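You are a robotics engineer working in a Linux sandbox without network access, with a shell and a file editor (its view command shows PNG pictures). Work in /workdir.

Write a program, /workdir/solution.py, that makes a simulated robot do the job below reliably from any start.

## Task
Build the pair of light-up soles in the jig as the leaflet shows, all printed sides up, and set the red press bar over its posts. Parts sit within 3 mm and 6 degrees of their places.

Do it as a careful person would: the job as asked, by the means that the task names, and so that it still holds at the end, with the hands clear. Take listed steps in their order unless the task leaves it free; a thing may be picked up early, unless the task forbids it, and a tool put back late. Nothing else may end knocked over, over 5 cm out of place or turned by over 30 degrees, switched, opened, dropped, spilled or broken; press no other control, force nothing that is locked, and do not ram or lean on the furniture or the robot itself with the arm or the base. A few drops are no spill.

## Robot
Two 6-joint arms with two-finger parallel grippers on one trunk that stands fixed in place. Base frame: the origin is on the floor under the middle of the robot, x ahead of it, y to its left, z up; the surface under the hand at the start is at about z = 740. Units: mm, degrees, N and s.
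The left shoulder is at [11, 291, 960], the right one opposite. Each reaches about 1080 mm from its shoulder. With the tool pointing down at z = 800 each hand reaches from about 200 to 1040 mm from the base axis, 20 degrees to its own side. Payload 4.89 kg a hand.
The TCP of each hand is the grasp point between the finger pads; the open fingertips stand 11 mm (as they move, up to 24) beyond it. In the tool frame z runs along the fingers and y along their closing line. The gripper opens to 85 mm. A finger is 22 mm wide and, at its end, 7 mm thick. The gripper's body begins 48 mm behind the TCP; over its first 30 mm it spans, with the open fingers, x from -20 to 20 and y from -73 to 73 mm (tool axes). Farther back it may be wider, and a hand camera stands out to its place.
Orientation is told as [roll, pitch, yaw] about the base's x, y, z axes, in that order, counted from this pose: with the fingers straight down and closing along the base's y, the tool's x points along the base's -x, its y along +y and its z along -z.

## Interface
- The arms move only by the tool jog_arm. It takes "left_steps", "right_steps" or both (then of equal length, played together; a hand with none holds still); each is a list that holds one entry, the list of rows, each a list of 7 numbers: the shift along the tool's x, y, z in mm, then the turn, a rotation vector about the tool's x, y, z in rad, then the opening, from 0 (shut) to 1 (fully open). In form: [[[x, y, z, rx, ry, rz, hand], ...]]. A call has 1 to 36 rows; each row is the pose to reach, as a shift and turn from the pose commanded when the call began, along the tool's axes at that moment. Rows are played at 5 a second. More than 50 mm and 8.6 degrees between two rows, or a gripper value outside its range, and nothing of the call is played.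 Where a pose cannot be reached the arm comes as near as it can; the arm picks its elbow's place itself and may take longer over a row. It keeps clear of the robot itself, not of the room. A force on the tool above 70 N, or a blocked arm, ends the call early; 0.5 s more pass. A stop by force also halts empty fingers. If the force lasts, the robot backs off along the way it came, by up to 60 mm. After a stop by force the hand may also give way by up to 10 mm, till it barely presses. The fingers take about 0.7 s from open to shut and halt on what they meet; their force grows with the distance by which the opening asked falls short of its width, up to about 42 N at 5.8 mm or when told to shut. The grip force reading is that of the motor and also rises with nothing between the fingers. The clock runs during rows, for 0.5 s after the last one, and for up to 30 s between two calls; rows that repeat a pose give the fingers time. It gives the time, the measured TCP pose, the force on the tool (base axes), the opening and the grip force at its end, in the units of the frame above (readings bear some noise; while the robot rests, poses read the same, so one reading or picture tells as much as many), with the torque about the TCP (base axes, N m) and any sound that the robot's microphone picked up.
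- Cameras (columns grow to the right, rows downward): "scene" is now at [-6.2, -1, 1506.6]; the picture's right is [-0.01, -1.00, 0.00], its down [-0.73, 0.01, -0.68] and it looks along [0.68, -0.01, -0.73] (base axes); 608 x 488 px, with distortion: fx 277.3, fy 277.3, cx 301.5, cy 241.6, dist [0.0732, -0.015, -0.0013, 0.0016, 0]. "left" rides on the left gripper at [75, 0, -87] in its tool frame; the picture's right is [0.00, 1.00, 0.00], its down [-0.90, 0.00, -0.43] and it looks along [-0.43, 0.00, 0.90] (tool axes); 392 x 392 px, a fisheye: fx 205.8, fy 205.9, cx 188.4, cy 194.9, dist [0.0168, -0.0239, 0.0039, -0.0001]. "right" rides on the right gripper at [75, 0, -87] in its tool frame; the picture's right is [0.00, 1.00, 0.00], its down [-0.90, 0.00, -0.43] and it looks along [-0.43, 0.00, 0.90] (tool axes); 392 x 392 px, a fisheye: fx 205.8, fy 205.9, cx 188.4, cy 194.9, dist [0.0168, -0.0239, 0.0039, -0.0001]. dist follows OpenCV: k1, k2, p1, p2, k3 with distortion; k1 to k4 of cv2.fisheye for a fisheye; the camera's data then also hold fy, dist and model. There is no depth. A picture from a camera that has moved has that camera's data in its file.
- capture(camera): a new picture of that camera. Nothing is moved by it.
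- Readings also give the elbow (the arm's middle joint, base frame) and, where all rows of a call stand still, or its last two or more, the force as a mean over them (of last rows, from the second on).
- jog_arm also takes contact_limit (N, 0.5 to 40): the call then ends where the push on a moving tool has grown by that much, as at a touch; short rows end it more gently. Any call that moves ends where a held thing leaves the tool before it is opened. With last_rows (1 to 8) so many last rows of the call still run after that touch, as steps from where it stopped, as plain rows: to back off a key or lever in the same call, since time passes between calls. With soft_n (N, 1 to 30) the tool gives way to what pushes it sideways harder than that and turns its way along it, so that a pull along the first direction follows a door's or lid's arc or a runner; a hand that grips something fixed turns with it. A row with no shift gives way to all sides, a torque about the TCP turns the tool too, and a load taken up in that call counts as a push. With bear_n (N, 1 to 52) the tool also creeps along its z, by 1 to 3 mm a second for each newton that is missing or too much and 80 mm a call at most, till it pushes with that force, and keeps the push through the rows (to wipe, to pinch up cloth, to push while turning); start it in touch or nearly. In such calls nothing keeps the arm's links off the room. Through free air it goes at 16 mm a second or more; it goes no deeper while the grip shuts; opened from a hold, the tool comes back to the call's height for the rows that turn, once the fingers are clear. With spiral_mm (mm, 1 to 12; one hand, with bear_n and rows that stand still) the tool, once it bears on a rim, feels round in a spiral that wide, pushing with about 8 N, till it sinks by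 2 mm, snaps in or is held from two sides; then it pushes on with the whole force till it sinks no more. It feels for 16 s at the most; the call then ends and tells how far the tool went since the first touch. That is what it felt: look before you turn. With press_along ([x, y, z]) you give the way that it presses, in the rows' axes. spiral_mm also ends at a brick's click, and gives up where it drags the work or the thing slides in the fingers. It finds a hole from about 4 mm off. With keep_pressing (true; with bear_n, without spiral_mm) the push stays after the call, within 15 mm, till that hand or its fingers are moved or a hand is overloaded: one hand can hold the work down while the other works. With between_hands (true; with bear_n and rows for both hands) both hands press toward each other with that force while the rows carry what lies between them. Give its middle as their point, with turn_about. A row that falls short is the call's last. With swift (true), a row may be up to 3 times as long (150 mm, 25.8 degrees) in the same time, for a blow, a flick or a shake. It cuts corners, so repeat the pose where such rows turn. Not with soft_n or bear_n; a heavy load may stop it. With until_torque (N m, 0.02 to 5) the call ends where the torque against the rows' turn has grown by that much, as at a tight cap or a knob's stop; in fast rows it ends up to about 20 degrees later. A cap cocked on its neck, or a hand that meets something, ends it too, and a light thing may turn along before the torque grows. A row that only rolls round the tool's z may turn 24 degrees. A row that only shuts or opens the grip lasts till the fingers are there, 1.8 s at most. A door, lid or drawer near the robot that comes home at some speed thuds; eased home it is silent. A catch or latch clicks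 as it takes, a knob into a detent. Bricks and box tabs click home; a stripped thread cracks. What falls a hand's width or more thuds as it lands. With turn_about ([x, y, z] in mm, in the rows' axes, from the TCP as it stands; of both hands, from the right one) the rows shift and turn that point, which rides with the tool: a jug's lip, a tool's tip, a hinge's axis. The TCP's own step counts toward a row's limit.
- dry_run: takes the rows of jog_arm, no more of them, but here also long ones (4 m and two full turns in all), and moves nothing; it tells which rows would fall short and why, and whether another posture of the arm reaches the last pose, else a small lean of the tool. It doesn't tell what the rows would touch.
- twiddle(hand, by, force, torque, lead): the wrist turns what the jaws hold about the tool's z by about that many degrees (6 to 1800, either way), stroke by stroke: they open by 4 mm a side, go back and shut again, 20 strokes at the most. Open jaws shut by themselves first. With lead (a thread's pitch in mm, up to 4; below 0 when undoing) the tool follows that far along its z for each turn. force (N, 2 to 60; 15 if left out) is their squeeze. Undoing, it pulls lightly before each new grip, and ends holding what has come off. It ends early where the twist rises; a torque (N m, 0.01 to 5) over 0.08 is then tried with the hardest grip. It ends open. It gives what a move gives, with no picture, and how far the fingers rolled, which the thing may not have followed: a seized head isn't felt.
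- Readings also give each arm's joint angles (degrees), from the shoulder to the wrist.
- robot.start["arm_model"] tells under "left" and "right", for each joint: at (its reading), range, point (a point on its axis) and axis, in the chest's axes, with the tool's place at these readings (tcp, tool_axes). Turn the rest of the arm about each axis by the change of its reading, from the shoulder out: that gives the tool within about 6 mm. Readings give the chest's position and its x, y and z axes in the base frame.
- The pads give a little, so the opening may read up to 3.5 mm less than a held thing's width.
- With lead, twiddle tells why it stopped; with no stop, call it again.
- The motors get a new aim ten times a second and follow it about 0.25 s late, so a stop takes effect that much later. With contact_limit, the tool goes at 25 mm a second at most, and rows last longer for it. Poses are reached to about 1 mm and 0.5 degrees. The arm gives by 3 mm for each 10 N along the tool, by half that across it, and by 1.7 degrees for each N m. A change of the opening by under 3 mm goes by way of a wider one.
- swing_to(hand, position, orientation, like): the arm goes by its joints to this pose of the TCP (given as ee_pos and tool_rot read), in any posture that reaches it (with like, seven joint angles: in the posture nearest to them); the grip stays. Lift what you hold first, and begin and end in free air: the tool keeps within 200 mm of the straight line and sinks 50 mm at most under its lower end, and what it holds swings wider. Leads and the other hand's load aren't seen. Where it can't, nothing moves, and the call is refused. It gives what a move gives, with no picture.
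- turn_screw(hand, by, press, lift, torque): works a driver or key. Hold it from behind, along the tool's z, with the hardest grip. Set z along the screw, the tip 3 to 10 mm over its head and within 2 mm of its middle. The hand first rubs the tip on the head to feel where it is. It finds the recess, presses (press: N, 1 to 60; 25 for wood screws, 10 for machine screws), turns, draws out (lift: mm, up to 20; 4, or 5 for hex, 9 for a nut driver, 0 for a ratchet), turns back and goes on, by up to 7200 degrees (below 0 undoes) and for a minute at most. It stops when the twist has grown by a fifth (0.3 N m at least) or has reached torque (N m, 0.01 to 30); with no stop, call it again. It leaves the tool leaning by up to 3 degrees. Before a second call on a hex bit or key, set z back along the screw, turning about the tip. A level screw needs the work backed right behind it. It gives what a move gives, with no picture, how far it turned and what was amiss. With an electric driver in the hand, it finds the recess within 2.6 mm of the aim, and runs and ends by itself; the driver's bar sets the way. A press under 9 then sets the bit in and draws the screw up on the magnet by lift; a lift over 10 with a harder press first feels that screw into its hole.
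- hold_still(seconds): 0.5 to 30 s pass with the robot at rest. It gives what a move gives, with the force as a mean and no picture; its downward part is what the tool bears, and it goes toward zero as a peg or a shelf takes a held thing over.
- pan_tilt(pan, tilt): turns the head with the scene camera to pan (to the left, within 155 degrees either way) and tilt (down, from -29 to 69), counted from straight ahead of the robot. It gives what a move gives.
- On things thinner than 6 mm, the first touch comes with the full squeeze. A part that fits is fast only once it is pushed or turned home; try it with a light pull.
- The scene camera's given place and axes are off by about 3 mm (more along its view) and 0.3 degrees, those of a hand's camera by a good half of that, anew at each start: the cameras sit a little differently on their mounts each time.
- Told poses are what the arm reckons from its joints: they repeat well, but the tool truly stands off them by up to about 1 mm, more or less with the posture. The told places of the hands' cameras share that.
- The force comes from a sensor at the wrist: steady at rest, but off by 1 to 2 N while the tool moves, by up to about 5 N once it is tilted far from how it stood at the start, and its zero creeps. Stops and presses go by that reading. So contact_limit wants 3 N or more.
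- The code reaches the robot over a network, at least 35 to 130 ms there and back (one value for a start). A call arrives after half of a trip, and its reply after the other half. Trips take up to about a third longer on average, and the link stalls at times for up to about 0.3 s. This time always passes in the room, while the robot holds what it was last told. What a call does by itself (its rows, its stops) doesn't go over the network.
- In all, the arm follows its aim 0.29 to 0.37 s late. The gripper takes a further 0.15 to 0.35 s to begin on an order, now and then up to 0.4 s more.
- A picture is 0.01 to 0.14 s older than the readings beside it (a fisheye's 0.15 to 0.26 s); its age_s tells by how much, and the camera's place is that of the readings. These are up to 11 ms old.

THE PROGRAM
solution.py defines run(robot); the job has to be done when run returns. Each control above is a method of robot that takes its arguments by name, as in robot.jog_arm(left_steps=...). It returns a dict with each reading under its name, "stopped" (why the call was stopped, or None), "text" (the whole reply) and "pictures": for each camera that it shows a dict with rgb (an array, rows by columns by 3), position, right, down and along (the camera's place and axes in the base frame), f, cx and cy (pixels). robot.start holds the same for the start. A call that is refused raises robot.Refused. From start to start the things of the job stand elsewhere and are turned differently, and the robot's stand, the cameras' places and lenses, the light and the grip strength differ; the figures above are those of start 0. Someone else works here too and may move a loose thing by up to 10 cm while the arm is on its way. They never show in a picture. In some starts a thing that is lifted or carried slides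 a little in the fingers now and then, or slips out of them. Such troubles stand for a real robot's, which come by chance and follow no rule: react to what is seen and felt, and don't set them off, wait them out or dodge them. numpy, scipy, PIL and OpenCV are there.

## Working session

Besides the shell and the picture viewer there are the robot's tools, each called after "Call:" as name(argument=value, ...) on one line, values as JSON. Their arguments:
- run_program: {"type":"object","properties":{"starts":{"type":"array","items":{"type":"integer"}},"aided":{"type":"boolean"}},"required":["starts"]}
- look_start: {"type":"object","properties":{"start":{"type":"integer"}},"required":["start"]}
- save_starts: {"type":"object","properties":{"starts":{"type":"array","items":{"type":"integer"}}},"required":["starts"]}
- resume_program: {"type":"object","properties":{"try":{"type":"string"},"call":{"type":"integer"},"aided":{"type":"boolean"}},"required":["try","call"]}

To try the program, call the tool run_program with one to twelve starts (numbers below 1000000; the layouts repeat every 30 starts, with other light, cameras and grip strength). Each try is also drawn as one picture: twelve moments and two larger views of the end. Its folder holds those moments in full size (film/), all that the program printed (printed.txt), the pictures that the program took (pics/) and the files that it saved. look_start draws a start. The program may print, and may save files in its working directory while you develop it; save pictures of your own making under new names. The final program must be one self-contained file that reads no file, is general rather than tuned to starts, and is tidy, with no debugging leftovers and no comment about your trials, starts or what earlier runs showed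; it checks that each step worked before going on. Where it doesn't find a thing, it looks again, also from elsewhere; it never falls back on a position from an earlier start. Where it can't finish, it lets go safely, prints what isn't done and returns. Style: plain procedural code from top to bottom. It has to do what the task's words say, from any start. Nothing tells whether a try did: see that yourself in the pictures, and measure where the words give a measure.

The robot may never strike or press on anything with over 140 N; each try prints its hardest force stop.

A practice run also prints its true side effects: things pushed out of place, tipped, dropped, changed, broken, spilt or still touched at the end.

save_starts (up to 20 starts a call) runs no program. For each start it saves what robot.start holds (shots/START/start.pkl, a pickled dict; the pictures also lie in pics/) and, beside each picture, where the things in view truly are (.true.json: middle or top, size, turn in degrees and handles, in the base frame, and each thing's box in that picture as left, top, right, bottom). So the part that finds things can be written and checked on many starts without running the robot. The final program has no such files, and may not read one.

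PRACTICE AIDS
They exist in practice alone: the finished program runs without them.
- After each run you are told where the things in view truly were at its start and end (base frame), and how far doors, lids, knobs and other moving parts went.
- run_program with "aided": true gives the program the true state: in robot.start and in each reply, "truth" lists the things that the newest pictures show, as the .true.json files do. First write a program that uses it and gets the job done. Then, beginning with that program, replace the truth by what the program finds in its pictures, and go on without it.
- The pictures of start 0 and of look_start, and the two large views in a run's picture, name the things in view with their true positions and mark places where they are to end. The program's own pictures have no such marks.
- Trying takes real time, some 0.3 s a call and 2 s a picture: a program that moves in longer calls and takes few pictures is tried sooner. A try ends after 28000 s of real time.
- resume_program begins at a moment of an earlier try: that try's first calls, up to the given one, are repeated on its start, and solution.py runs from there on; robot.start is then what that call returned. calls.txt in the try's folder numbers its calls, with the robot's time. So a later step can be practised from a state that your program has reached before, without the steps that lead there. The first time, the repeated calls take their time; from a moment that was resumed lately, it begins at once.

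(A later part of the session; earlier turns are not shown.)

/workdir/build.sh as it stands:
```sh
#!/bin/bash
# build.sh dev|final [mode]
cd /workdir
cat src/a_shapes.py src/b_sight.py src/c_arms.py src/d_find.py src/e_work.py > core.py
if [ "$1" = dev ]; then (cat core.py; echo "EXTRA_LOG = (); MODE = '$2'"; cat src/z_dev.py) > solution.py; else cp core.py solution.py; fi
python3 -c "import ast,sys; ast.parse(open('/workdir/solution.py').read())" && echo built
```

```bash
cd /workdir && cat src/a_shapes.py
```

```text
"""Build the pair of light-up soles in the jig and set the press bar over its posts.

The head camera finds the things roughly. The hand cameras measure them by fitting their known
outlines to the edges in the pictures: before each grasp, in the fingers, and in their seats.

A pose is [x, y, z, yaw, pitch, roll] in mm and degrees. A part's frame lies in the middle of its
underside, x along its length (to the toe). A hand's frame lies in the TCP, z up along the fingers,
y along their closing line, with the camera on the -x side. The dict `rig` holds the robot, its last
reading and all that has been measured and done so far.
"""
import itertools

import cv2
import numpy as np
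from scipy.interpolate import CubicSpline
from scipy.ndimage import gaussian_filter1d, minimum_filter1d
from scipy.spatial.transform import Rotation

# ---------------------------------------------------------------- the things

TABLE = 740.0
SIDES = {'left': 1, 'right': -1}
STEPS = ['outsole', 'light module', 'arch support', 'toe cushion', 'midsole', 'insole', 'press bar']
SOLES = ('outsole', 'midsole', 'insole', 'tread')  # a tread is an outsole that lies upside down
THIN = ('midsole', 'insole')
HEIGHT = {'outsole': 19.0, 'tread': 19.0, 'light module': 12.0, 'arch support': 12.0, 'toe cushion': 12.0,
          'midsole': 7.0, 'insole': 4.5, 'press bar': 24.0, 'jig': 13.0, 'leaflet': 0.0, 'arch outline': 12.0}
COLOUR = {'outsole': 'white', 'tread': 'purple', 'light module': 'green', 'arch support': 'black',
          'toe cushion': 'orange', 'midsole': 'grey', 'insole': 'purple', 'press bar': 'red'}
# Outline of the left insole; the other layers and the jig's cavities follow it at a distance.
SOLE = np.array([
    (80.2, -2.0), (77.6, 10.3), (70.7, 20.7), (60.2, 27.4), (47.9, 31.1), (35.0, 32.6), (19.9, 31.4),
    (4.9, 29.1), (-10.0, 26.9), (-25.0, 25.7), (-40.0, 25.4), (-55.0, 25.5), (-65.9, 23.6),
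    (-74.2, 18.7), (-79.1, 10.2), (-80.2, 0.0), (-79.4, -10.3), (-74.8, -19.2), (-66.1, -24.2),
    (-55.0, -25.9), (-40.0, -25.2), (-25.0, -24.4), (-10.0, -24.9), (5.1, -27.5), (20.0, -30.7),
    (35.0, -32.5), (48.0, -32.2), (60.2, -29.6), (70.9, -24.0), (78.1, -14.6)])
# Inserts: half length, half width and corner radius, and the middle of the pocket in a left sole.
INSERTS = {'light module': (14.1, 10.95, 3.6), 'arch support': (17.85, 8.0, 8.0),
           'toe cushion': (16.9, 16.9, 16.9)}
POCKETS = {'light module': (-53.7, -0.6), 'arch support': (-10.9, -0.6), 'toe cushion': (39.9, -0.6)}
POCKET_FLOOR, OUTSOLE_FLOOR, CHAMFER = 4.0, 9.0, 1.0
# Where a part bears its print: from and to along it, and how far to either side.
PRINTS = {'light module': (-11, 11, 8), 'midsole': (60, 74, 11), 'insole': (-66, -26, 15), 'tread': (-66, -26, 15)}
CAVITY_Y, CAVITY_FLOOR, RIM_TOP = 52.5, 8.0, 27.0
POST_X, POST_Y, POST_TOP = -45.0, 112.0, 57.0
PAD_HEIGHT, PAD_X = 10.0, 52.5  # the two pads under the bar
REST_TOP = 16.0
LEAFLET_HALF, LEAFLET_TOP, LEAFLET_SLOPE = 210.0, 265.0, 0.5


def frame(x, y, z, yaw=0.0, pitch=0.0, roll=0.0):
    """The 4 x 4 matrix of a pose."""
    matrix = np.eye(4)
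    matrix[:3, :3] = Rotation.from_euler('ZYX', [yaw, pitch, roll], degrees=True).as_matrix()
    matrix[:3, 3] = x, y, z
    return matrix


def numbers(matrix):
    """The pose of a 4 x 4 matrix."""
    return np.r_[matrix[:3, 3], Rotation.from_matrix(matrix[:3, :3]).as_euler('ZYX', degrees=True)]


def within(outer, inner):
    """The pose `inner`, given in the frame of `outer`, in the frame that `outer` is given in."""
    return numbers(frame(*outer) @ frame(*inner))


def relative(outer, pose):
    """The pose in the frame of `outer`."""
    return numbers(np.linalg.inv(frame(*outer)) @ frame(*pose))


def carry(pose, points):
    """Points given in the frame of the pose, in the frame that the pose is given in."""
    matrix = frame(*pose)
    return np.asarray(points, float) @ matrix[:3, :3].T + matrix[:3, 3]


def wrap(angle, period=360.0):
    return (angle + period / 2) % period - period / 2


def at_height(points, z):
    return np.c_[points, np.broadcast_to(z, len(points))]


def sole_outline(side='left', grow=0.0, y=0.0):
    """Points and outward normals round a sole."""
    closed = np.vstack([SOLE, SOLE[:1]])
    along = np.r_[0, np.cumsum(np.linalg.norm(np.diff(closed, axis=0), axis=1))]
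    curve = CubicSpline(along, closed, bc_type='periodic')
    stations = np.linspace(0, along[-1], 130, endpoint=False)
    normals = curve(stations, 1)[:, ::-1] * [1, -1]
    normals /= np.linalg.norm(normals, axis=1)[:, None]
    mirror = [1, SIDES[side]]
    return (curve(stations) + grow * normals + [0, y]) * mirror, normals * mirror


def box_outline(half_x, half_y, radius, middle=(0, 0), grow=0.0, spacing=2.0):
    """Points and outward normals round a box with rounded corners."""
    corners = np.array([(1, 1), (-1, 1), (-1, -1), (1, -1)]) * [half_x - radius, half_y - radius]
    points, normals = [], []
    for k in range(4):
        arc = np.radians(90 * k + np.linspace(0, 90, 2 + int(1.6 * (radius + grow) / spacing)))
        run = corners[(k + 1) % 4] - corners[k]
        shares = np.linspace(0, 1, 2 + int(np.linalg.norm(run) / spacing))[1:-1]
        angles = np.r_[arc, np.full(len(shares), arc[-1])]
        outward = np.c_[np.cos(angles), np.sin(angles)]
        points.append(corners[k] + np.outer(np.r_[0 * arc, shares], run) + (radius + grow) * outward)
        normals.append(outward)
    return np.vstack(points) + middle, np.vstack(normals)


def pocket_outline(insert, side='left', grow=0.0):
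    return box_outline(*INSERTS[insert], np.multiply(POCKETS[insert], [1, SIDES[side]]), grow)


def footprint(kind, side='left', grow=0.0):
    """Points and outward normals round a part."""
    if kind in SOLES:
        return sole_outline(side, grow + (3.9 if kind in ('outsole', 'tread') else 0.0))
    if kind == 'press bar':
        return box_outline(125.7, 14.0, 0.5, grow=grow, spacing=3.0)
    return box_outline(*INSERTS[kind], grow=grow, spacing=1.5)


# Mixes of red, green and blue that fall off across an edge, from a thing to what surrounds it.
BRIGHTER, ANY_CHANGE = (0.33, 0.33, 0.33), (0.0, 0.0, 0.0)
TINT = {'light module': (-0.5, 1.0, -0.5), 'arch support': (0.62, 0.0, -0.7),
        'toe cushion': (0.5, 0.0, -0.5), 'insole': (0.5, -1.0, 0.5), 'press bar': (0.7, -0.7, 0.0)}


def edge_model(kind, side='left', filled=(), where='table'):
    """The edges of a thing, a row for each point: x, y, the normal, the height of the edge where
    the wall under it faces the camera and where it does not (nan: unused), and the colour mix.
    An insert shows other edges on the 'table', on the 'jig', in the 'hand' and in its 'seat'."""
    rows = []

    def add(outline, facing, averted, mix, hole=False):
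        points, normals = outline
        rest = np.tile([facing, averted, *mix], (len(points), 1))
        rows.append(np.c_[points, -normals if hole else normals, rest])

    top = HEIGHT[kind]
    if kind == 'jig':
        for cavity in SIDES:
            add(sole_outline(cavity, 4.74, CAVITY_Y), CAVITY_FLOOR, top, np.negative(BRIGHTER), hole=True)
        add(box_outline(99.8, 129.6, 8.0, spacing=8.0), np.nan, top, (0.7, 0.0, -0.7))
    elif kind == 'outsole':
        add(footprint(kind, side), np.nan, top, BRIGHTER)
        add(sole_outline(side, 0.6), top, top, BRIGHTER, hole=True)
        for insert in INSERTS:
            if insert not in filled:
                add(pocket_outline(insert, side, 0.15), np.nan, OUTSOLE_FLOOR, BRIGHTER, hole=True)
                add(pocket_outline(insert, side, 0.15), POCKET_FLOOR, np.nan, (-0.5, 1.0, -0.5), hole=True)
    elif kind == 'midsole':
        add(footprint(kind, side), np.nan, top, ANY_CHANGE)
        for insert in INSERTS:
            add(pocket_outline(insert, side, 0.85), np.nan, top, ANY_CHANGE, hole=True)
    elif kind == 'insole':
        add(footprint(kind, side, 0.13), top, top, TINT[kind])
    elif kind == 'tread':
        add(footprint(kind, side), top, top, TINT['insole'])
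    elif kind == 'press bar':
        add(footprint(kind), 8.0, top, TINT[kind])
        for y in (-POST_Y, POST_Y):
            add(box_outline(5.5, 5.5, 5.5, (y, 0), spacing=1.5), top, top, TINT[kind], hole=True)
    else:
        edge = top - {'arch support': 0.5, 'toe cushion': 0.9}.get(kind, 0.0)
        foot = OUTSOLE_FLOOR - POCKET_FLOOR if where == 'seat' else CHAMFER
        if kind == 'arch support' and where != 'table':
            add(footprint(kind), edge if where == 'jig' else foot, edge, ANY_CHANGE)
        else:
            add(footprint(kind), foot, edge, TINT[kind])
        if kind == 'light module':
            add(box_outline(6.6, 6.6, 6.6, spacing=1.5), top, top, (0.5, 0.0, 0.5))
    return np.vstack(rows)


def pattern(kind):
    """A thing from above, as patches: colour, weight, outlines of the patch, outlines cut from it."""
    if kind == 'leaflet':
        def strip(x0, x1, y0, y1):
            return np.array([(x0, y0), (x1, y0), (x1, y1), (x0, y1)], float)
        half = LEAFLET_HALF
        sheet = [strip(0, 40, -half, half)]
        return [('pale', 0.4, sheet, []), ('table', -0.6, sheet, []),
                ('table', 0.3, [strip(-25, 0, -half, half)], []),
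                ('table', 0.3, [strip(0, 40, half + 5, half + 45), strip(0, 40, -half - 45, -half - 5)], [])]
    if kind == 'jig':
        plate = [box_outline(100, 130, 8)[0]]
        cavities = [sole_outline(side, 4.0, CAVITY_Y)[0] for side in SIDES]
        return [('dark', 0.6, plate, cavities), ('pale', 0.4, cavities, []), ('dark', -0.4, cavities, []),
                ('dark', -0.3, [box_outline(100, 130, 8, grow=15)[0]], plate)]
    if kind == 'arch outline':  # all that shows of an arch support on the dark jig
        outer, inner, core = ([footprint('arch support', grow=grow)[0]] for grow in (1.5, -1.0, -3.0))
        return [('edge', 0.7, outer, inner), ('edge', -0.7, core, []), ('dark', 0.3, inner, []),
                *((colour, -1.0, inner, []) for colour in ('table', 'white', 'purple'))]
    body = [footprint(kind)[0]]
    ring = [footprint(kind, grow=12.0)[0]], [footprint(kind, grow=3.0)[0]]
    pockets = [pocket_outline(insert)[0] for insert in INSERTS]
    if kind == 'outsole':
        return [('white', 0.6, body, pockets), ('purple', 0.4, pockets, []), ('white', -0.2, pockets, []),
                ('purple', -0.4, body, pockets), ('white', -0.4, *ring)]
    if kind == 'midsole':
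        return [('grey', 1.0, body, pockets), ('grey', -0.7, pockets, []), ('purple', -0.7, pockets, []),
                ('grey', -0.4, *ring)]
    if kind == 'arch support':
        return [('black', 0.75, body, []), ('black', -0.65, *ring), ('table', 0.25, *ring), ('pale', -0.5, *ring)]
    return [(COLOUR[kind], 1.0, body, []), (COLOUR[kind], -1.0, *ring)]
```

```bash
cd /workdir && cat src/b_sight.py
```

```text
# ---------------------------------------------------------------- pictures

TABLE_COLOUR = np.array([95.0, 120.0, 152.0])
# How far the fingertips stand beyond the TCP, by opening.
TIP_REACH = ([0, 9, 21, 34.5, 47, 59, 72.4, 85.2], [23.6, 23.9, 23.7, 22.8, 21.0, 18.6, 15.1, 10.5])
# The turn after which a thing looks the same, and the turn between two trials of its pattern.
SYMMETRY = {'light module': 180, 'arch support': 180, 'toe cushion': 15, 'press bar': 180, 'arch outline': 180}
TRIAL_TURN = {'light module': 15, 'arch support': 15, 'toe cushion': 15, 'press bar': 3, 'leaflet': 2, 'jig': 3}


def tip_reach(gap):
    return float(np.interp(gap, *TIP_REACH))


def project(view, points):
    """Pixels of points in the base frame."""
    camera, k = view['camera'], view['dist']
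    x, y, z = np.moveaxis((points - camera[:3, 3]) @ camera[:3, :3], -1, 0)
    if view['model'] == 'fisheye':
        radius = np.maximum(np.hypot(x, y), 1e-9)
        angle = np.arctan2(radius, z)
        bent = np.minimum(angle, 1.4) ** 2
        scale = angle * (1 + bent * (k[0] + bent * (k[1] + bent * (k[2] + bent * k[3])))) / radius
        u, v = x * scale, y * scale
    else:
        x, y = x / np.maximum(z, 1.0), y / np.maximum(z, 1.0)
        r2 = np.minimum(x * x + y * y, 3.0)
        scale = 1 + r2 * (k[0] + r2 * (k[1] + r2 * k[4]))
        u = x * scale + 2 * k[2] * x * y + k[3] * (r2 + 2 * x * x)
        v = y * scale + 2 * k[3] * x * y + k[2] * (r2 + 2 * y * y)
    return np.stack([view['f'] * u + view['cx'], view['fy'] * v + view['cy']], -1)


def sample(image, pixels, method=cv2.INTER_LINEAR):
    pixels = np.clip(pixels, -1e3, 1e4).astype(np.float32)
    return cv2.remap(image, pixels[..., 0], pixels[..., 1], method)


def cover(view, mask, points):
    """Clear the mask where the hull of the points shows."""
    pixels = np.clip(project(view, points), -2e3, 2e3)
    cv2.fillConvexPoly(mask, cv2.convexHull(np.round(pixels).astype(np.int32)), 0)


def gripper_blocks(gap):
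    """Clouds of points, in the hand's frame, whose hulls hold the gripper."""
    def box(half_x, y, z):
        return np.array(list(itertools.product((-half_x, half_x), np.linspace(*y, 4), np.linspace(*z, 4))))

    tip, half = -tip_reach(gap), gap / 2
    pad = box(11.2, (half - 0.2, half + 7.5), (tip, tip + 38))
    pad_back = box(7.0, (half + 5, half + 13), (tip + 12, tip + 38))
    joint = box(14.0, (half + 2.5, half + 16), (tip + 38, tip + 52))
    inner_link = np.vstack([box(20, (half + 3, half + 16), (tip + 50, tip + 56)), box(20, (8, 22), (62, 80))])
    outer_link = np.vstack([box(14, (half + 10, half + 36), (tip + 43, tip + 60)), box(14, (30, 70), (55, 85))])
    one_side = [pad, pad_back, joint, inner_link, outer_link, box(20, (0, 22), (54, 90)), box(20, (22, 45), (57, 90))]
    return one_side + [block * [1, -1, 1] for block in one_side]


def log_colour(image):
    """Redness, blueness and brightness on a log scale."""
    red, green, blue = np.moveaxis(np.log(np.maximum(image, 0) + 4.0), -1, 0)
    return red - green, blue - green, (red + green + blue) / 3


def make_view(picture, mount=np.zeros(6), hand_pose=None, gap=85.0):
    """A picture with its colours set by the table's, the camera's place corrected by `mount`, and a
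    mask of the pixels that don't show the gripper."""
    view = {key: picture[key] for key in ('f', 'fy', 'cx', 'cy', 'dist', 'model')}
    view['told'] = np.eye(4)
    view['told'][:3, :3] = Rotation.from_matrix(
        np.array([picture['right'], picture['down'], picture['along']], float).T).as_matrix()
    view['told'][:3, 3] = picture['position']
    view['camera'] = view['told'] @ frame(*mount)
    image = np.asarray(picture['rgb'], np.float32)
    redness, blueness, brightness = log_colour(cv2.GaussianBlur(image, (0, 0), 1.0))
    table = (blueness - redness > 0.3) & (blueness > 0.1) & (brightness > 3.8)
    if table.sum() > 1000:
        image = image * (TABLE_COLOUR / np.median(image[table], axis=0)).astype(np.float32)
    view['image'] = image
    clear = np.ones(image.shape[:2], np.uint8)
    if hand_pose is not None:
        rows, columns = np.indices(clear.shape)
        lens = np.hypot(columns - view['cx'], rows - view['cy']) > 1.03 * view['f']
        clear[lens] = 0
        for block in gripper_blocks(gap):
            cover(view, clear, carry(hand_pose, block))
    view['clear'] = clear
    return view


def hide_leaflet(view, leaflet):
    """Mask the leaflet, whose print shows the parts too."""
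    if leaflet is not None:
        for y in np.linspace(-LEAFLET_HALF, LEAFLET_HALF, 7)[:-1]:
            strip = [(z * LEAFLET_SLOPE, y + dy, z) for dy in (0, LEAFLET_HALF / 3)
                     for z in np.linspace(8, LEAFLET_TOP, 6)]
            cover(view, view['clear'], carry(leaflet, strip))
    return view


def colour_layer(view, colour):
    """How much each pixel has the colour, from 0 to 1."""
    close = view['model'] == 'fisheye'
    image = cv2.GaussianBlur(view['image'], (0, 0), 0.8) if close else view['image']
    red, blue, bright = (a - b for a, b in zip(log_colour(image), log_colour(TABLE_COLOUR)))

    def ramp(value, low, high):
        return np.clip((value - low) / (high - low), 0, 1)

    table = ramp(np.hypot(red, blue), 0.17, 0.09)
    neutral = ramp(np.hypot(red - 0.21, blue + 0.18), 0.19, 0.11)
    layer = {
        'table': lambda: table,
        'edge': lambda: ramp(np.hypot(*np.gradient(cv2.GaussianBlur(bright, (0, 0), 0.6))), 0.01, 0.03)
        * (1 - cv2.dilate(table, np.ones((7, 7), np.uint8))),
        'pale': lambda: neutral * ramp(bright, -0.45, -0.2),
        'grey': lambda: neutral * ramp(bright, -0.45, -0.2) * ramp(bright + 3 * red, 1.1, 0.9),
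        'white': lambda: neutral * ramp(bright + 3 * red, 0.7, 0.95) * ramp(bright, -0.45, -0.2),
        'dark': lambda: neutral * ramp(bright, 0.1, -0.15),
        'black': lambda: ramp(image.max(-1), 105, 75) * (ramp(red - blue, 0.03, 0.15) if close else 1.0)
        * ramp(red - blue, 0.85, 0.6),
        'purple': lambda: ramp(red + blue, 0.2, 0.4) * ramp(blue, -0.08, 0.04),
        'green': lambda: ramp(-red - blue, 0.15, 0.4) * ramp(red, 0.2, 0.1),
        'orange': lambda: ramp(blue, -0.6, -0.85) * ramp(red, 0.55, 0.68) * ramp(bright, -0.7, -0.45),
        'red': lambda: ramp(red, 0.7, 1.0) * ramp(blue, -0.75, -0.55),
    }[colour]()
    return (layer * view['clear']).astype(np.float32)


def hide_hand(view, pose):
    """Mask a hand in the head camera's picture."""
    for low, high, behind in ((-25, 50, 25), (50, 330, 110)):
        cover(view, view['clear'], carry(pose, list(itertools.product((-behind, 45), (-80, 80), (low, high)))))


def ground_grid(low, high, z, cell):
    """Points of a level grid, x along the rows."""
    x, y = np.meshgrid(np.arange(low[0], high[0], cell), np.arange(low[1], high[1], cell), indexing='ij')
    return np.stack([x, y, np.full_like(x, z)], -1)


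def colour_share(view, colour, points):
    """How much of the points shows the colour."""
    return float(sample(colour_layer(view, colour), project(view, points)[None]).mean())


def is_overturned(view, kind, pose):
    """Whether the place of a part's print is in sight and bare, or the bar shows its pads."""
    if kind == 'press bar':
        pads = np.vstack([box_outline(6, 6, 6, (x, 0))[0] for x in (-PAD_X, PAD_X)])
        return colour_share(view, 'black', carry(pose, at_height(pads, HEIGHT[kind] + PAD_HEIGHT))) > 0.4
    if kind not in PRINTS:
        return False
    start, end, half = PRINTS[kind]
    points = carry(pose, ground_grid((start, -half), (end, half), HEIGHT[kind], 0.7))
    shade = np.log(np.maximum(sample(view['image'], project(view, points))[..., 1], 0) + 4)
    detail = cv2.GaussianBlur(shade, (0, 0), 1.0) - cv2.GaussianBlur(shade, (0, 0), 5.0)
    return colour_share(view, COLOUR[kind], points.reshape(-1, 3)) > 0.6 and detail.std() < 0.026


def pattern_kernel(patches, yaw, cell):
    """The patches turned by yaw and drawn as one weighted kernel for each colour."""
    size = int(max(np.linalg.norm(o, axis=1).max() for patch in patches for o in patch[2]) / cell) + 1
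    turn = frame(0, 0, 0, yaw)[:2, :2].T
    kernels = {}
    for colour, weight, outlines, cuts in patches:
        fine = np.zeros((3 * (2 * size + 1),) * 2, np.uint8)
        for shapes, value in ((outlines, 255), (cuts, 0)):
            for outline in shapes:
                pixels = (outline @ turn / cell + size)[:, ::-1] * 3 + 1
                cv2.fillPoly(fine, [np.round(pixels).astype(np.int32)], value)
        patch = cv2.resize(fine, (2 * size + 1,) * 2, interpolation=cv2.INTER_AREA).astype(np.float32)
        kernels[colour] = kernels.get(colour, 0) + patch * (weight / patch.sum())
    return kernels


def detect(view, kind, low, high, cell, base=0.0, count=5):
    """The best matches of a thing's pattern between two corners on the table, for a thing that
    stands `base` above it: (score, pose), the best first. A perfect match scores about 1."""
    patches = pattern(kind)
    margin = max(np.linalg.norm(o, axis=1).max() for patch in patches for o in patch[2])
    grid = ground_grid(np.subtract(low, margin), np.add(high, margin), TABLE + base + 0.7 * HEIGHT[kind], cell)
    pixels = project(view, grid)
    maps = {colour: sample(colour_layer(view, colour), pixels) for colour in {patch[0] for patch in patches}}
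    step = TRIAL_TURN.get(kind, 6)
    yaws = np.arange(-44, 45, step) if kind in ('jig', 'leaflet') else np.arange(0, SYMMETRY.get(kind, 360), step)
    scores = np.array([sum(cv2.filter2D(maps[colour], -1, kernel, borderType=cv2.BORDER_CONSTANT)
                           for colour, kernel in pattern_kernel(patches, yaw, cell).items()) for yaw in yaws])
    best = np.where(((grid[..., :2] >= low) & (grid[..., :2] <= high)).all(-1), scores.max(0), -1.0)
    matches = []
    for _ in range(count):
        i, j = np.unravel_index(best.argmax(), best.shape)
        pose = np.array([*grid[i, j, :2], TABLE + base, wrap(yaws[scores[:, i, j].argmax()]), 0, 0])
        matches.append((float(best[i, j]), pose))
        best[np.linalg.norm(grid[..., :2] - pose[:2], axis=-1) < max(26.0, 0.6 * margin)] = -1.0
    return matches


def trace_edges(view, model, pose, reach):
    """Search `reach` pixels across each edge point in sight for the edge in the picture. Gives the
    points, the pixels found, the directions of search, and which searches found an edge."""
    eye = relative(pose, view['camera'][:3, 3])[:2]
    facing = ((eye - model[:, :2]) * model[:, 2:4]).sum(1) > 0
    points = at_height(model[:, :2], np.where(facing, model[:, 4], model[:, 5]))
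    model, points = model[np.isfinite(points[:, 2])], points[np.isfinite(points[:, 2])]
    pixels = project(view, carry(pose, points))
    outward = project(view, carry(pose, points + at_height(0.1 * model[:, 2:4], 0))) - pixels
    along = project(view, carry(pose, points + at_height(0.1 * model[:, [3, 2]] * [1, -1], 0))) - pixels
    across = along[:, ::-1] * [1, -1] / np.maximum(np.linalg.norm(along, axis=1), 1e-9)[:, None]
    across *= np.where((across * outward).sum(1) < 0, -1, 1)[:, None]
    offsets = np.arange(-reach - 1.5, reach + 1.6, 0.5)
    lines = pixels[:, None] + offsets[:, None] * across[:, None]
    clear = minimum_filter1d(sample(view['clear'], lines, cv2.INTER_NEAREST), 7, axis=1)
    in_sight = clear[:, np.abs(offsets) < 1.6].all(1)
    fall = -2 * gaussian_filter1d(sample(view['image'], lines, cv2.INTER_CUBIC), 1.0, axis=1, order=1)
    mix = model[:, 6:]
    strength = np.where(mix.any(1)[:, None], (fall * mix[:, None]).sum(2), np.linalg.norm(fall, axis=2) / 1.7)
    before, middle, after = strength[:, 2:-4], strength[:, 3:-3], strength[:, 4:-2]
    peaks = np.where((middle > before) & (middle >= after) & (middle > 2.5), middle, 0.0) * clear[:, 3:-3]
    pick = np.arange(len(peaks)), (peaks * np.exp(-0.5 * (offsets[3:-3] / reach) ** 2)).argmax(1)
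    curve = np.minimum(before[pick] - 2 * middle[pick] + after[pick], -1e-6)
    shift = offsets[3:-3][pick[1]] + np.clip(0.25 * (before[pick] - after[pick]) / curve, -0.5, 0.5)
    found = pixels + shift[:, None] * across
    return points[in_sight], found[in_sight], across[in_sight], peaks[pick][in_sight] > 0


def fit(views, model, guess, spread, mount_spread=None, reaches=(6, 4, 2.5, 1.5, 1.5)):
    """Fit a thing's pose to the edges in the views; `spread` tells how far each of its numbers may be
    from the guess. With `mount_spread` the camera's mount is fitted too, and its six numbers follow
    the pose's. Also gives the quality: the share of the edges in sight that lie where they should."""
    start, spread = np.array(guess, float), np.array(spread, float)
    if mount_spread is not None:
        start, spread = np.r_[start, np.zeros(6)], np.r_[spread, mount_spread]

    def placed(values):
        if mount_spread is None:
            return views
        return [dict(view, camera=view['told'] @ frame(*values[6:])) for view in views]

    def misses(values, traces):
        return np.concatenate([((project(view, carry(values[:6], points)) - found) * across).sum(1)
                               for view, (points, found, across, _) in zip(placed(values), traces)])

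    values = start.copy()
    for reach in reaches:
        traces = [trace_edges(view, model, values[:6], reach) for view in placed(values)]
        hit = np.concatenate([trace[3] for trace in traces])
        if hit.sum() < 12:
            return values, 0.0
        miss = misses(values, traces)
        slopes = np.array([misses(values + 0.01 * unit, traces) - miss for unit in np.eye(len(values))]).T / 0.01
        trust = 10.0 * min(1.0, 40.0 * len(views) / hit.sum())
        change = np.zeros(len(values))
        for scale in np.geomspace(reach / 2, max(0.35, reach / 6), 6):
            weights = trust * hit / (1 + ((miss + slopes @ change) / scale) ** 2)
            change = -np.linalg.solve(slopes.T @ (weights[:, None] * slopes) + np.diag(spread ** -2.0),
                                      slopes.T @ (weights * miss) + (values - start) / spread ** 2)
        values = values + change
    return values, float(np.mean(hit * np.exp(-0.5 * (misses(values, traces) / 0.45) ** 2)))
```

```bash
cd /workdir && ./build.sh final && awk 'length > 120' solution.py | wc -l && python3 -m pyflakes solution.py 2>&1 | head; grep -n "print(" solution.py; grep -n -i "start [0-9]\|trial\|debug\|truth\|open(" solution.py; md5sum solution.py; wc -l solution.py
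```

```text
built
0
python3.13: No module named pyflakes
119:def footprint(kind, side='left', grow=0.0):
151:        add(footprint(kind, side), np.nan, top, BRIGHTER)
158:        add(footprint(kind, side), np.nan, top, ANY_CHANGE)
162:        add(footprint(kind, side, 0.13), top, top, TINT[kind])
164:        add(footprint(kind, side), top, top, TINT['insole'])
166:        add(footprint(kind), 8.0, top, TINT[kind])
173:            add(footprint(kind), edge if where == 'jig' else foot, edge, ANY_CHANGE)
175:            add(footprint(kind), foot, edge, TINT[kind])
197:        outer, inner, core = ([footprint('arch support', grow=grow)[0]] for grow in (1.5, -1.0, -3.0))
200:    body = [footprint(kind)[0]]
201:    ring = [footprint(kind, grow=12.0)[0]], [footprint(kind, grow=3.0)[0]]
585:            print('A move was refused:', refusal)
873:                lowest = carry(pose, at_height(footprint(kind)[0], 0))[:, 2].min()
888:    outline = footprint(kind)[0].astype(np.float32)
937:        width = GRIPS[kind][0][1] if square else np.ptp(footprint(kind)[0] @ frame(0, 0, 0, turn)[:2, 1])
963:    outline = footprint(kind, side, 1.5)[0]
981:            clouds.append(carry(seat(rig, hand, kind, side), at_height(footprint(kind, side, grow)[0], HEIGHT[kind])))
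1074:    top = carry(pose, at_height(footprint(kind)[0], HEIGHT[kind]))[:, 2].max()
1173:            outline = footprint(kind, grow=2.0)[0]
1245:        face = carry(place, at_height(footprint(kind, grow=-3.0)[0], HEIGHT[kind]))
1318:            x, y, _ = carry(relative(line, pose), at_height(footprint(kind)[0], 0)).T
1570:        print('The jig was not found.')
1574:    print('Not done: ' + ', '.join(missing) if missing else 'Both soles are built and the press bar is on.')
219:# The turn after which a thing looks the same, and the turn between two trials of its pattern.
221:TRIAL_TURN = {'light module': 15, 'arch support': 15, 'toe cushion': 15, 'press bar': 3, 'leaflet': 2, 'jig': 3}
399:    step = TRIAL_TURN.get(kind, 6)
21be061d095887de3d874633823cae3e  solution.py
1574 solution.py
```

Call:
run_program(starts=[210,211,212,213,214,215,216,217,218,219])

```text
start 210: the program ran to its end; ended at 567 s after 337 calls; force stops 0; side effects: none; picture: runs/024_start210/film.png
truly, at the start (base frame, mm): left outsole middle [746.0, -147.0, 749.0], turned -100.0 degrees; light module middle [838.0, 73.0, 746.0], turned 161.0 degrees; arch support middle [765.0, -350.0, 746.0], turned -150.0 degrees; toe cushion middle [782.0, -6.0, 746.0], turned -85.0 degrees; left midsole middle [574.0, 403.0, 759.0], turned -109.0 degrees; left insole middle [639.0, -348.0, 758.0], turned -95.0 degrees; right outsole middle [767.0, 232.0, 749.0], turned -112.0 degrees; light module middle [769.0, 394.0, 746.0], turned -139.0 degrees; arch support middle [927.0, -232.0, 746.0], turned 124.0 degrees; toe cushion middle [942.0, -307.0, 746.0], turned -72.0 degrees; right midsole middle [644.0, -255.0, 759.0], turned -92.0 degrees; right insole middle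 [602.0, 492.0, 758.0], turned -106.0 degrees; press bar middle [699.0, -503.0, 752.0], turned -34.0 degrees; wooden rest middle [639.0, -301.0, 748.0], turned -93.0 degrees
truly, at the end (base frame, mm): left outsole middle [666.0, 102.0, 757.0], turned -90.0 degrees; left insole middle [665.0, 103.0, 766.0], turned -90.0 degrees; right outsole middle [666.0, -3.0, 757.0], turned -90.0 degrees; right insole middle [665.0, -3.0, 766.0], turned -90.0 degrees; press bar middle [620.0, 50.0, 780.0], turned 90.0 degrees; wooden rest middle [585.0, 448.0, 748.0], turned -108.0 degrees; wooden rest middle [639.0, -301.0, 748.0], turned -93.0 degrees
Both soles are built and the press bar is on.

start 211: the program ran to its end; ended at 621 s after 351 calls; force stops 0; side effects: none; picture: runs/024_start211/film.png
truly, at the start (base frame, mm): left outsole middle [654.0, -45.0, 749.0], turned -74.0 degrees; light module middle [494.0, 234.0, 746.0], turned 177.0 degrees; arch support middle [732.0, -183.0, 746.0], turned 91.0 degrees; toe cushion middle [883.0, -123.0, 746.0], turned -37.0 degrees; left midsole middle [532.0, 480.0, 759.0], turned -99.0 degrees; left insole middle [593.0, -263.0, 758.0], turned -87.0 degrees; right outsole middle [705.0, 353.0, 749.0], turned -99.0 degrees; light module middle [692.0, 441.0, 746.0], turned 42.0 degrees; arch support middle [759.0, -236.0, 746.0], turned 75.0 degrees; toe cushion middle [936.0, -237.0, 746.0], turned -54.0 degrees; right midsole middle [585.0, -171.0, 759.0], turned -84.0 degrees; right insole middle [545.0, 572.0, 758.0], turned -96.0 degrees; press bar middle [684.0, -387.0, 752.0], turned -164.0 degrees; wooden rest middle [586.0, -217.0, 748.0], turned -85.0 degrees; leaflet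 middle [944.0, 207.0, 873.0], turned -88.0 degrees
truly, at the end (base frame, mm): left outsole middle [616.0, 202.0, 757.0], turned -90.0 degrees; left insole middle [615.0, 202.0, 766.0], turned -90.0 degrees; right outsole middle [616.0, 97.0, 757.0], turned -90.0 degrees; right insole middle [616.0, 97.0, 766.0], turned -90.0 degrees; press bar middle [571.0, 150.0, 780.0], turned -90.0 degrees; wooden rest middle [536.0, 527.0, 748.0], turned -98.0 degrees
Both soles are built and the press bar is on.

start 212: the program ran to its end; ended at 629 s after 361 calls; force stops 0; side effects: none; picture: runs/024_start212/film.png
truly, at the start (base frame, mm): left outsole middle [608.0, -69.0, 749.0], turned -96.0 degrees; light module middle [438.0, 491.0, 746.0], turned -94.0 degrees; arch support middle [796.0, -63.0, 746.0], turned 107.0 degrees; toe cushion middle [756.0, -162.0, 746.0], turned -14.0 degrees; left midsole middle [728.0, 308.0, 759.0], turned -81.0 degrees; left insole middle [611.0, -293.0, 758.0], turned -87.0 degrees; right outsole middle [417.0, 220.0, 749.0], turned -93.0 degrees; light module middle [730.0, 51.0, 746.0], turned 86.0 degrees; arch support middle [734.0, 135.0, 746.0], turned -62.0 degrees; toe cushion middle [802.0, -256.0, 746.0], turned -123.0 degrees; right midsole middle [605.0, -200.0, 759.0], turned -84.0 degrees; right insole middle [711.0, 399.0, 758.0], turned -78.0 degrees; press bar middle [564.0, -377.0, 752.0], turned -178.0 degrees; wooden rest middle [605.0, -247.0, 748.0], turned -86.0 degrees; wooden rest middle [717.0, 353.0, 748.0], turned -79.0 degrees; leaflet middle [950.0, 92.0, 873.0], turned -92.0 degrees
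truly, at the end (base frame, mm): left outsole middle [616.0, 153.0, 757.0], turned -90.0 degrees; left insole middle [615.0, 153.0, 766.0], turned -89.0 degrees; right outsole middle [616.0, 47.0, 757.0], turned -90.0 degrees; right insole middle [615.0, 47.0, 766.0], turned -90.0 degrees; press bar middle [570.0, 100.0, 780.0], turned -90.0 degrees; wooden rest middle [717.0, 353.0, 748.0], turned -79.0 degrees
Both soles are built and the press bar is on.

start 213: the program ran to its end; ended at 484 s after 282 calls; force stops 0; side effects: none; picture: runs/024_start213/film.png
truly, at the start (base frame, mm): left outsole middle [556.0, -99.0, 749.0], turned -90.0 degrees; light module middle [794.0, 212.0, 746.0], turned -88.0 degrees; arch support middle [735.0, 94.0, 746.0], turned 21.0 degrees; toe cushion middle [828.0, -303.0, 746.0], turned -17.0 degrees; left midsole middle [660.0, 454.0, 759.0], turned -60.0 degrees; left insole middle [549.0, -302.0, 758.0], turned -85.0 degrees; right outsole middle [585.0, 306.0, 749.0], turned 106.0 degrees; light module middle [726.0, 289.0, 746.0], turned -100.0 degrees; arch support middle [798.0, 106.0, 746.0], turned -1.0 degrees; toe cushion middle [520.0, -421.0, 746.0], turned 142.0 degrees; right midsole middle [538.0, -210.0, 759.0], turned -82.0 degrees; right insole middle [611.0, 533.0, 758.0], turned -57.0 degrees; press bar middle [759.0, -97.0, 752.0], turned 91.0 degrees; leaflet middle [943.0, 138.0, 873.0], turned -90.0 degrees; wooden rest middle [540.0, -256.0, 748.0], turned -83.0 degrees; wooden rest middle [633.0, 492.0, 748.0], turned -58.0 degrees
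truly, at the end (base frame, mm): left outsole middle [578.0, 21.0, 779.0], turned -85.0 degrees; light module middle [794.0, 212.0, 746.0], turned -88.0 degrees; arch support middle [735.0, 94.0, 746.0], turned 21.0 degrees; toe cushion middle [828.0, -303.0, 746.0], turned -17.0 degrees; left midsole middle [660.0, 454.0, 759.0], turned -60.0 degrees; left insole middle [549.0, -302.0, 758.0], turned -85.0 degrees; right outsole middle [595.0, 211.0, 784.0], turned 7.0 degrees; light module middle [726.0, 289.0, 746.0], turned -100.0 degrees; arch support middle [798.0, 106.0, 746.0], turned -1.0 degrees; toe cushion middle [520.0, -421.0, 746.0], turned 142.0 degrees; right midsole middle [538.0, -210.0, 759.0], turned -82.0 degrees; right insole middle [611.0, 533.0, 758.0], turned -57.0 degrees; press bar middle [759.0, -97.0, 752.0], turned 91.0 degrees; wooden rest middle [633.0, 492.0, 748.0], turned -58.0 degrees; wooden rest middle [540.0, -256.0, 748.0], turned -83.0 degrees
Not done: left outsole, right outsole, left light module, right light module, left arch support, right arch support, left toe cushion, right toe cushion, left midsole, right midsole, left insole, right insole, press bar

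start 214: the program ran to its end; ended at 714 s after 375 calls; force stops 0; side effects: none; picture: runs/024_start214/film.png
truly, at the start (base frame, mm): left outsole middle [660.0, 25.0, 749.0], turned 94.0 degrees; light module middle [851.0, 360.0, 746.0], turned 66.0 degrees; arch support middle [835.0, -14.0, 746.0], turned -147.0 degrees; toe cushion middle [926.0, -105.0, 746.0], turned 85.0 degrees; left midsole middle [633.0, 549.0, 759.0], turned -91.0 degrees; left insole middle [666.0, -192.0, 758.0], turned -72.0 degrees; right outsole middle [531.0, 394.0, 749.0], turned -114.0 degrees; light module middle [884.0, 562.0, 746.0], turned -18.0 degrees; arch support middle [878.0, 143.0, 746.0], turned -9.0 degrees; toe cushion middle [628.0, -381.0, 746.0], turned 4.0 degrees; right midsole middle [634.0, -104.0, 759.0], turned -69.0 degrees; right insole middle [632.0, 642.0, 758.0], turned -88.0 degrees; press bar middle [640.0, -297.0, 752.0], turned 1.0 degrees; wooden rest middle [647.0, -149.0, 748.0], turned -70.0 degrees
truly, at the end (base frame, mm): left outsole middle [716.0, 253.0, 757.0], turned -90.0 degrees; left insole middle [715.0, 252.0, 766.0], turned -90.0 degrees; right outsole middle [715.0, 147.0, 757.0], turned -90.0 degrees; right insole middle [715.0, 147.0, 766.0], turned -90.0 degrees; press bar middle [670.0, 200.0, 780.0], turned 90.0 degrees; wooden rest middle [630.0, 596.0, 748.0], turned -89.0 degrees
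Both soles are built and the press bar is on.

start 215: the program ran to its end; ended at 607 s after 352 calls; force stops 0; side effects: none; picture: runs/024_start215/film.png
truly, at the start (base frame, mm): left outsole middle [644.0, -123.0, 749.0], turned -103.0 degrees; light module middle [919.0, 365.0, 746.0], turned 22.0 degrees; arch support middle [773.0, -221.0, 746.0], turned 108.0 degrees; toe cushion middle [846.0, -61.0, 746.0], turned 3.0 degrees; left midsole middle [617.0, 386.0, 759.0], turned -94.0 degrees; left insole middle [616.0, -352.0, 758.0], turned -81.0 degrees; right outsole middle [570.0, 252.0, 749.0], turned 95.0 degrees; light module middle [789.0, 316.0, 746.0], turned -11.0 degrees; arch support middle [783.0, -100.0, 746.0], turned 130.0 degrees; toe cushion middle [839.0, -330.0, 746.0], turned 111.0 degrees; right midsole middle [599.0, -261.0, 759.0], turned -78.0 degrees; right insole middle [621.0, 478.0, 758.0], turned -91.0 degrees; press bar middle [724.0, -513.0, 752.0], turned -26.0 degrees; wooden rest middle [605.0, -307.0, 748.0], turned -79.0 degrees; wooden rest middle [616.0, 432.0, 748.0], turned -92.0 degrees
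truly, at the end (base frame, mm): left outsole middle [716.0, 103.0, 757.0], turned -90.0 degrees; left insole middle [715.0, 103.0, 766.0], turned -90.0 degrees; right outsole middle [716.0, -3.0, 757.0], turned -90.0 degrees; right insole middle [715.0, -2.0, 766.0], turned -90.0 degrees; press bar middle [670.0, 49.0, 780.0], turned 90.0 degrees; wooden rest middle [616.0, 432.0, 748.0], turned -92.0 degrees; wooden rest middle [605.0, -307.0, 748.0], turned -79.0 degrees
Both soles are built and the press bar is on.

start 216: the program ran to its end; ended at 596 s after 355 calls; force stops 0; side effects: none; picture: runs/024_start216/film.png
truly, at the start (base frame, mm): left outsole middle [597.0, 18.0, 749.0], turned -98.0 degrees; light module middle [680.0, 371.0, 746.0], turned -115.0 degrees; arch support middle [738.0, 24.0, 746.0], turned -53.0 degrees; toe cushion middle [836.0, -72.0, 746.0], turned -176.0 degrees; left midsole middle [487.0, 501.0, 759.0], turned -80.0 degrees; left insole middle [569.0, -195.0, 758.0], turned -102.0 degrees; right outsole middle [462.0, 360.0, 749.0], turned 103.0 degrees; light module middle [643.0, 613.0, 746.0], turned 148.0 degrees; arch support middle [746.0, -202.0, 746.0], turned 124.0 degrees; toe cushion middle [824.0, -215.0, 746.0], turned 60.0 degrees; right midsole middle [586.0, -104.0, 759.0], turned -99.0 degrees; right insole middle [468.0, 592.0, 758.0], turned -77.0 degrees; press bar middle [665.0, -344.0, 752.0], turned 28.0 degrees; wooden rest middle [574.0, -149.0, 748.0], turned -101.0 degrees
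truly, at the end (base frame, mm): left outsole middle [616.0, 252.0, 757.0], turned -90.0 degrees; left insole middle [615.0, 252.0, 766.0], turned -90.0 degrees; right outsole middle [616.0, 147.0, 757.0], turned -90.0 degrees; right insole middle [616.0, 148.0, 766.0], turned -90.0 degrees; press bar middle [571.0, 200.0, 780.0], turned 90.0 degrees; wooden rest middle [474.0, 546.0, 748.0], turned -78.0 degrees; green last middle [620.0, -870.0, 773.0], turned -102.0 degrees
Both soles are built and the press bar is on.

start 217: the program ran to its end; ended at 613 s after 347 calls; force stops 0; side effects: none; picture: runs/024_start217/film.png
truly, at the start (base frame, mm): left outsole middle [613.0, -114.0, 749.0], turned -110.0 degrees; light module middle [925.0, 420.0, 746.0], turned 139.0 degrees; arch support middle [811.0, -36.0, 746.0], turned -49.0 degrees; toe cushion middle [870.0, -179.0, 746.0], turned -83.0 degrees; left midsole middle [680.0, 441.0, 759.0], turned -68.0 degrees; left insole middle [572.0, -337.0, 758.0], turned -84.0 degrees; right outsole middle [745.0, 274.0, 749.0], turned -93.0 degrees; light module middle [784.0, 116.0, 746.0], turned 28.0 degrees; arch support middle [834.0, -94.0, 746.0], turned -13.0 degrees; toe cushion middle [849.0, 132.0, 746.0], turned 11.0 degrees; right midsole middle [560.0, -244.0, 759.0], turned -81.0 degrees; right insole middle [643.0, 526.0, 758.0], turned -65.0 degrees; press bar middle [690.0, -438.0, 752.0], turned 178.0 degrees; wooden rest middle [563.0, -291.0, 748.0], turned -83.0 degrees; wooden rest middle [659.0, 482.0, 748.0], turned -66.0 degrees
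truly, at the end (base frame, mm): left outsole middle [666.0, 152.0, 757.0], turned -90.0 degrees; left insole middle [666.0, 152.0, 766.0], turned -90.0 degrees; right outsole middle [666.0, 47.0, 757.0], turned -90.0 degrees; right insole middle [665.0, 47.0, 766.0], turned -90.0 degrees; press bar middle [620.0, 99.0, 780.0], turned -90.0 degrees; wooden rest middle [659.0, 482.0, 748.0], turned -66.0 degrees; wooden rest middle [563.0, -291.0, 748.0], turned -83.0 degrees
Both soles are built and the press bar is on.

start 218: the program ran to its end; ended at 590 s after 354 calls; force stops 0; side effects: none; picture: runs/024_start218/film.png
truly, at the start (base frame, mm): left outsole middle [550.0, -77.0, 749.0], turned -108.0 degrees; light module middle [735.0, 278.0, 746.0], turned 39.0 degrees; arch support middle [495.0, 62.0, 746.0], turned -150.0 degrees; toe cushion middle [719.0, -132.0, 746.0], turned -37.0 degrees; left midsole middle [560.0, 435.0, 759.0], turned -106.0 degrees; left insole middle [543.0, -292.0, 758.0], turned -85.0 degrees; right outsole middle [529.0, 268.0, 749.0], turned -82.0 degrees; light module middle [676.0, 264.0, 746.0], turned 161.0 degrees; arch support middle [782.0, -308.0, 746.0], turned 86.0 degrees; toe cushion middle [621.0, -455.0, 746.0], turned 125.0 degrees; right midsole middle [533.0, -200.0, 759.0], turned -82.0 degrees; right insole middle [583.0, 525.0, 758.0], turned -103.0 degrees; press bar middle [640.0, -390.0, 752.0], turned 0.0 degrees; wooden rest middle [535.0, -246.0, 748.0], turned -84.0 degrees; leaflet middle [926.0, 29.0, 873.0], turned -95.0 degrees; wooden rest middle [569.0, 481.0, 748.0], turned -104.0 degrees
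truly, at the end (base frame, mm): left outsole middle [615.0, 152.0, 757.0], turned -90.0 degrees; left insole middle [615.0, 152.0, 766.0], turned -90.0 degrees; right outsole middle [616.0, 47.0, 757.0], turned -90.0 degrees; right insole middle [615.0, 47.0, 766.0], turned -90.0 degrees; press bar middle [571.0, 99.0, 780.0], turned 90.0 degrees; wooden rest middle [569.0, 481.0, 748.0], turned -104.0 degrees; wooden rest middle [535.0, -246.0, 748.0], turned -84.0 degrees
Both soles are built and the press bar is on.

start 219: the program ran to its end; ended at 660 s after 379 calls; force stops 0; side effects: none; picture: runs/024_start219/film.png
truly, at the start (base frame, mm): left outsole middle [551.0, -27.0, 749.0], turned -118.0 degrees; light module middle [873.0, 461.0, 746.0], turned -61.0 degrees; arch support middle [775.0, -175.0, 746.0], turned -41.0 degrees; toe cushion middle [953.0, -190.0, 746.0], turned 47.0 degrees; left midsole middle [683.0, 510.0, 759.0], turned -75.0 degrees; left insole middle [597.0, -268.0, 758.0], turned -108.0 degrees; right outsole middle [736.0, 364.0, 749.0], turned 108.0 degrees; light module middle [815.0, 247.0, 746.0], turned 99.0 degrees; arch support middle [876.0, -166.0, 746.0], turned 61.0 degrees; toe cushion middle [801.0, -234.0, 746.0], turned 163.0 degrees; right midsole middle [623.0, -179.0, 759.0], turned -105.0 degrees; right insole middle [657.0, 599.0, 758.0], turned -72.0 degrees; press bar middle [651.0, -385.0, 752.0], turned -14.0 degrees; wooden rest middle [607.0, -223.0, 748.0], turned -106.0 degrees; leaflet middle [971.0, 143.0, 873.0], turned -90.0 degrees
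truly, at the end (base frame, mm): left outsole middle [666.0, 202.0, 757.0], turned -90.0 degrees; left insole middle [665.0, 202.0, 766.0], turned -90.0 degrees; right outsole middle [666.0, 97.0, 757.0], turned -90.0 degrees; right insole middle [665.0, 97.0, 766.0], turned -90.0 degrees; press bar middle [621.0, 149.0, 780.0], turned 90.0 degrees; wooden rest middle [667.0, 553.0, 748.0], turned -73.0 degrees
Both soles are built and the press bar is on.
```

```bash
cd /workdir && ls runs/024_start213 runs/024_start213/pics | head -100 && cat runs/024_start213/printed.txt && cut -c1-200 runs/024_start213/calls.txt | head -90
```

```text
runs/024_start213:
calls.txt
film
film.png
pics
printed.txt
solution.py

runs/024_start213/pics:
000_left.json
000_left.png
000_right.json
000_right.png
000_scene.json
000_scene.png
006_scene.json
006_scene.png
008_left.json
008_left.png
012_left.json
012_left.png
015_left.json
015_left.png
025_right.json
025_right.png
029_right.json
029_right.png
032_right.json
032_right.png
040_right.json
040_right.png
042_right.json
042_right.png
056_right.json
056_right.png
061_left.json
061_left.png
064_left.json
064_left.png
066_scene.json
066_scene.png
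069_right.json
069_right.png
071_right.json
071_right.png
086_right.json
086_right.png
091_left.json
091_left.png
094_left.json
094_left.png
096_scene.json
096_scene.png
098_left.json
098_left.png
101_left.json
101_left.png
114_left.json
114_left.png
116_left.json
116_left.png
118_left.json
118_left.png
120_scene.json
120_scene.png
122_left.json
122_left.png
124_left.json
124_left.png
137_left.json
137_left.png
139_left.json
139_left.png
141_left.json
141_left.png
144_scene.json
144_scene.png
146_left.json
146_left.png
148_left.json
148_left.png
161_left.json
161_left.png
163_left.json
163_left.png
165_left.json
165_left.png
168_scene.json
168_scene.png
171_right.json
171_right.png
173_right.json
173_right.png
176_right.json
176_right.png
178_right.json
178_right.png
181_left.json
181_left.png
183_left.json
Not done: left outsole, right outsole, left light module, right light module, left arch support, right arch support, left toe cushion, right toe cushion, left midsole, right midsole, left insole, right insole, press bar
1 2.7 s jog_arm
2 4.8 s jog_arm
3 6.0 s pan_tilt
4 7.2 s hold_still
5 7.3 s capture
6 12.1 s jog_arm
7 12.2 s capture
8 17.1 s jog_arm
9 18.7 s jog_arm
10 18.8 s capture
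11 22.4 s jog_arm
12 22.5 s capture
13 24.8 s jog_arm
14 27.0 s jog_arm
15 28.2 s jog_arm
16 29.1 s swing_to
17 32.3 s jog_arm
18 33.3 s swing_to
19 37.8 s jog_arm
20 38.0 s capture
21 42.9 s jog_arm
22 44.5 s jog_arm
23 44.6 s capture
24 48.1 s jog_arm
25 48.3 s capture
26 50.5 s jog_arm
27 52.9 s jog_arm
28 54.0 s jog_arm
29 54.9 s swing_to
30 60.2 s jog_arm
31 60.4 s capture
32 63.4 s jog_arm
33 63.5 s capture
34 64.7 s jog_arm
35 67.0 s jog_arm
36 69.2 s jog_arm
37 70.5 s jog_arm
38 72.5 s jog_arm
39 73.7 s hold_still
40 75.8 s jog_arm
41 77.8 s jog_arm
42 78.7 s swing_to
43 81.1 s jog_arm
44 81.2 s capture
45 85.8 s jog_arm
46 86.8 s swing_to
47 90.7 s jog_arm
48 90.8 s capture
49 93.0 s jog_arm
50 93.1 s capture
51 96.8 s jog_arm
52 97.0 s capture
53 102.5 s jog_arm
54 102.7 s capture
55 105.4 s jog_arm
56 105.5 s capture
57 106.5 s jog_arm
58 108.9 s jog_arm
59 111.0 s jog_arm
60 112.4 s jog_arm
61 115.1 s jog_arm
62 116.3 s hold_still
63 118.6 s jog_arm
64 120.3 s jog_arm
65 121.3 s jog_arm
66 122.2 s swing_to
67 124.2 s jog_arm
68 124.3 s capture
69 128.9 s jog_arm
70 129.9 s swing_to
71 133.8 s jog_arm
72 134.0 s capture
73 136.3 s jog_arm
74 136.4 s capture
75 139.9 s jog_arm
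76 140.1 s capture
77 144.8 s jog_arm
78 144.9 s capture
79 147.7 s jog_arm
80 147.8 s capture
81 148.8 s jog_arm
82 151.2 s jog_arm
83 153.3 s jog_arm
84 154.7 s jog_arm
85 157.3 s jog_arm
86 158.5 s hold_still
87 160.8 s jog_arm
88 162.6 s jog_arm
89 163.5 s swing_to
90 166.1 s jog_arm
```

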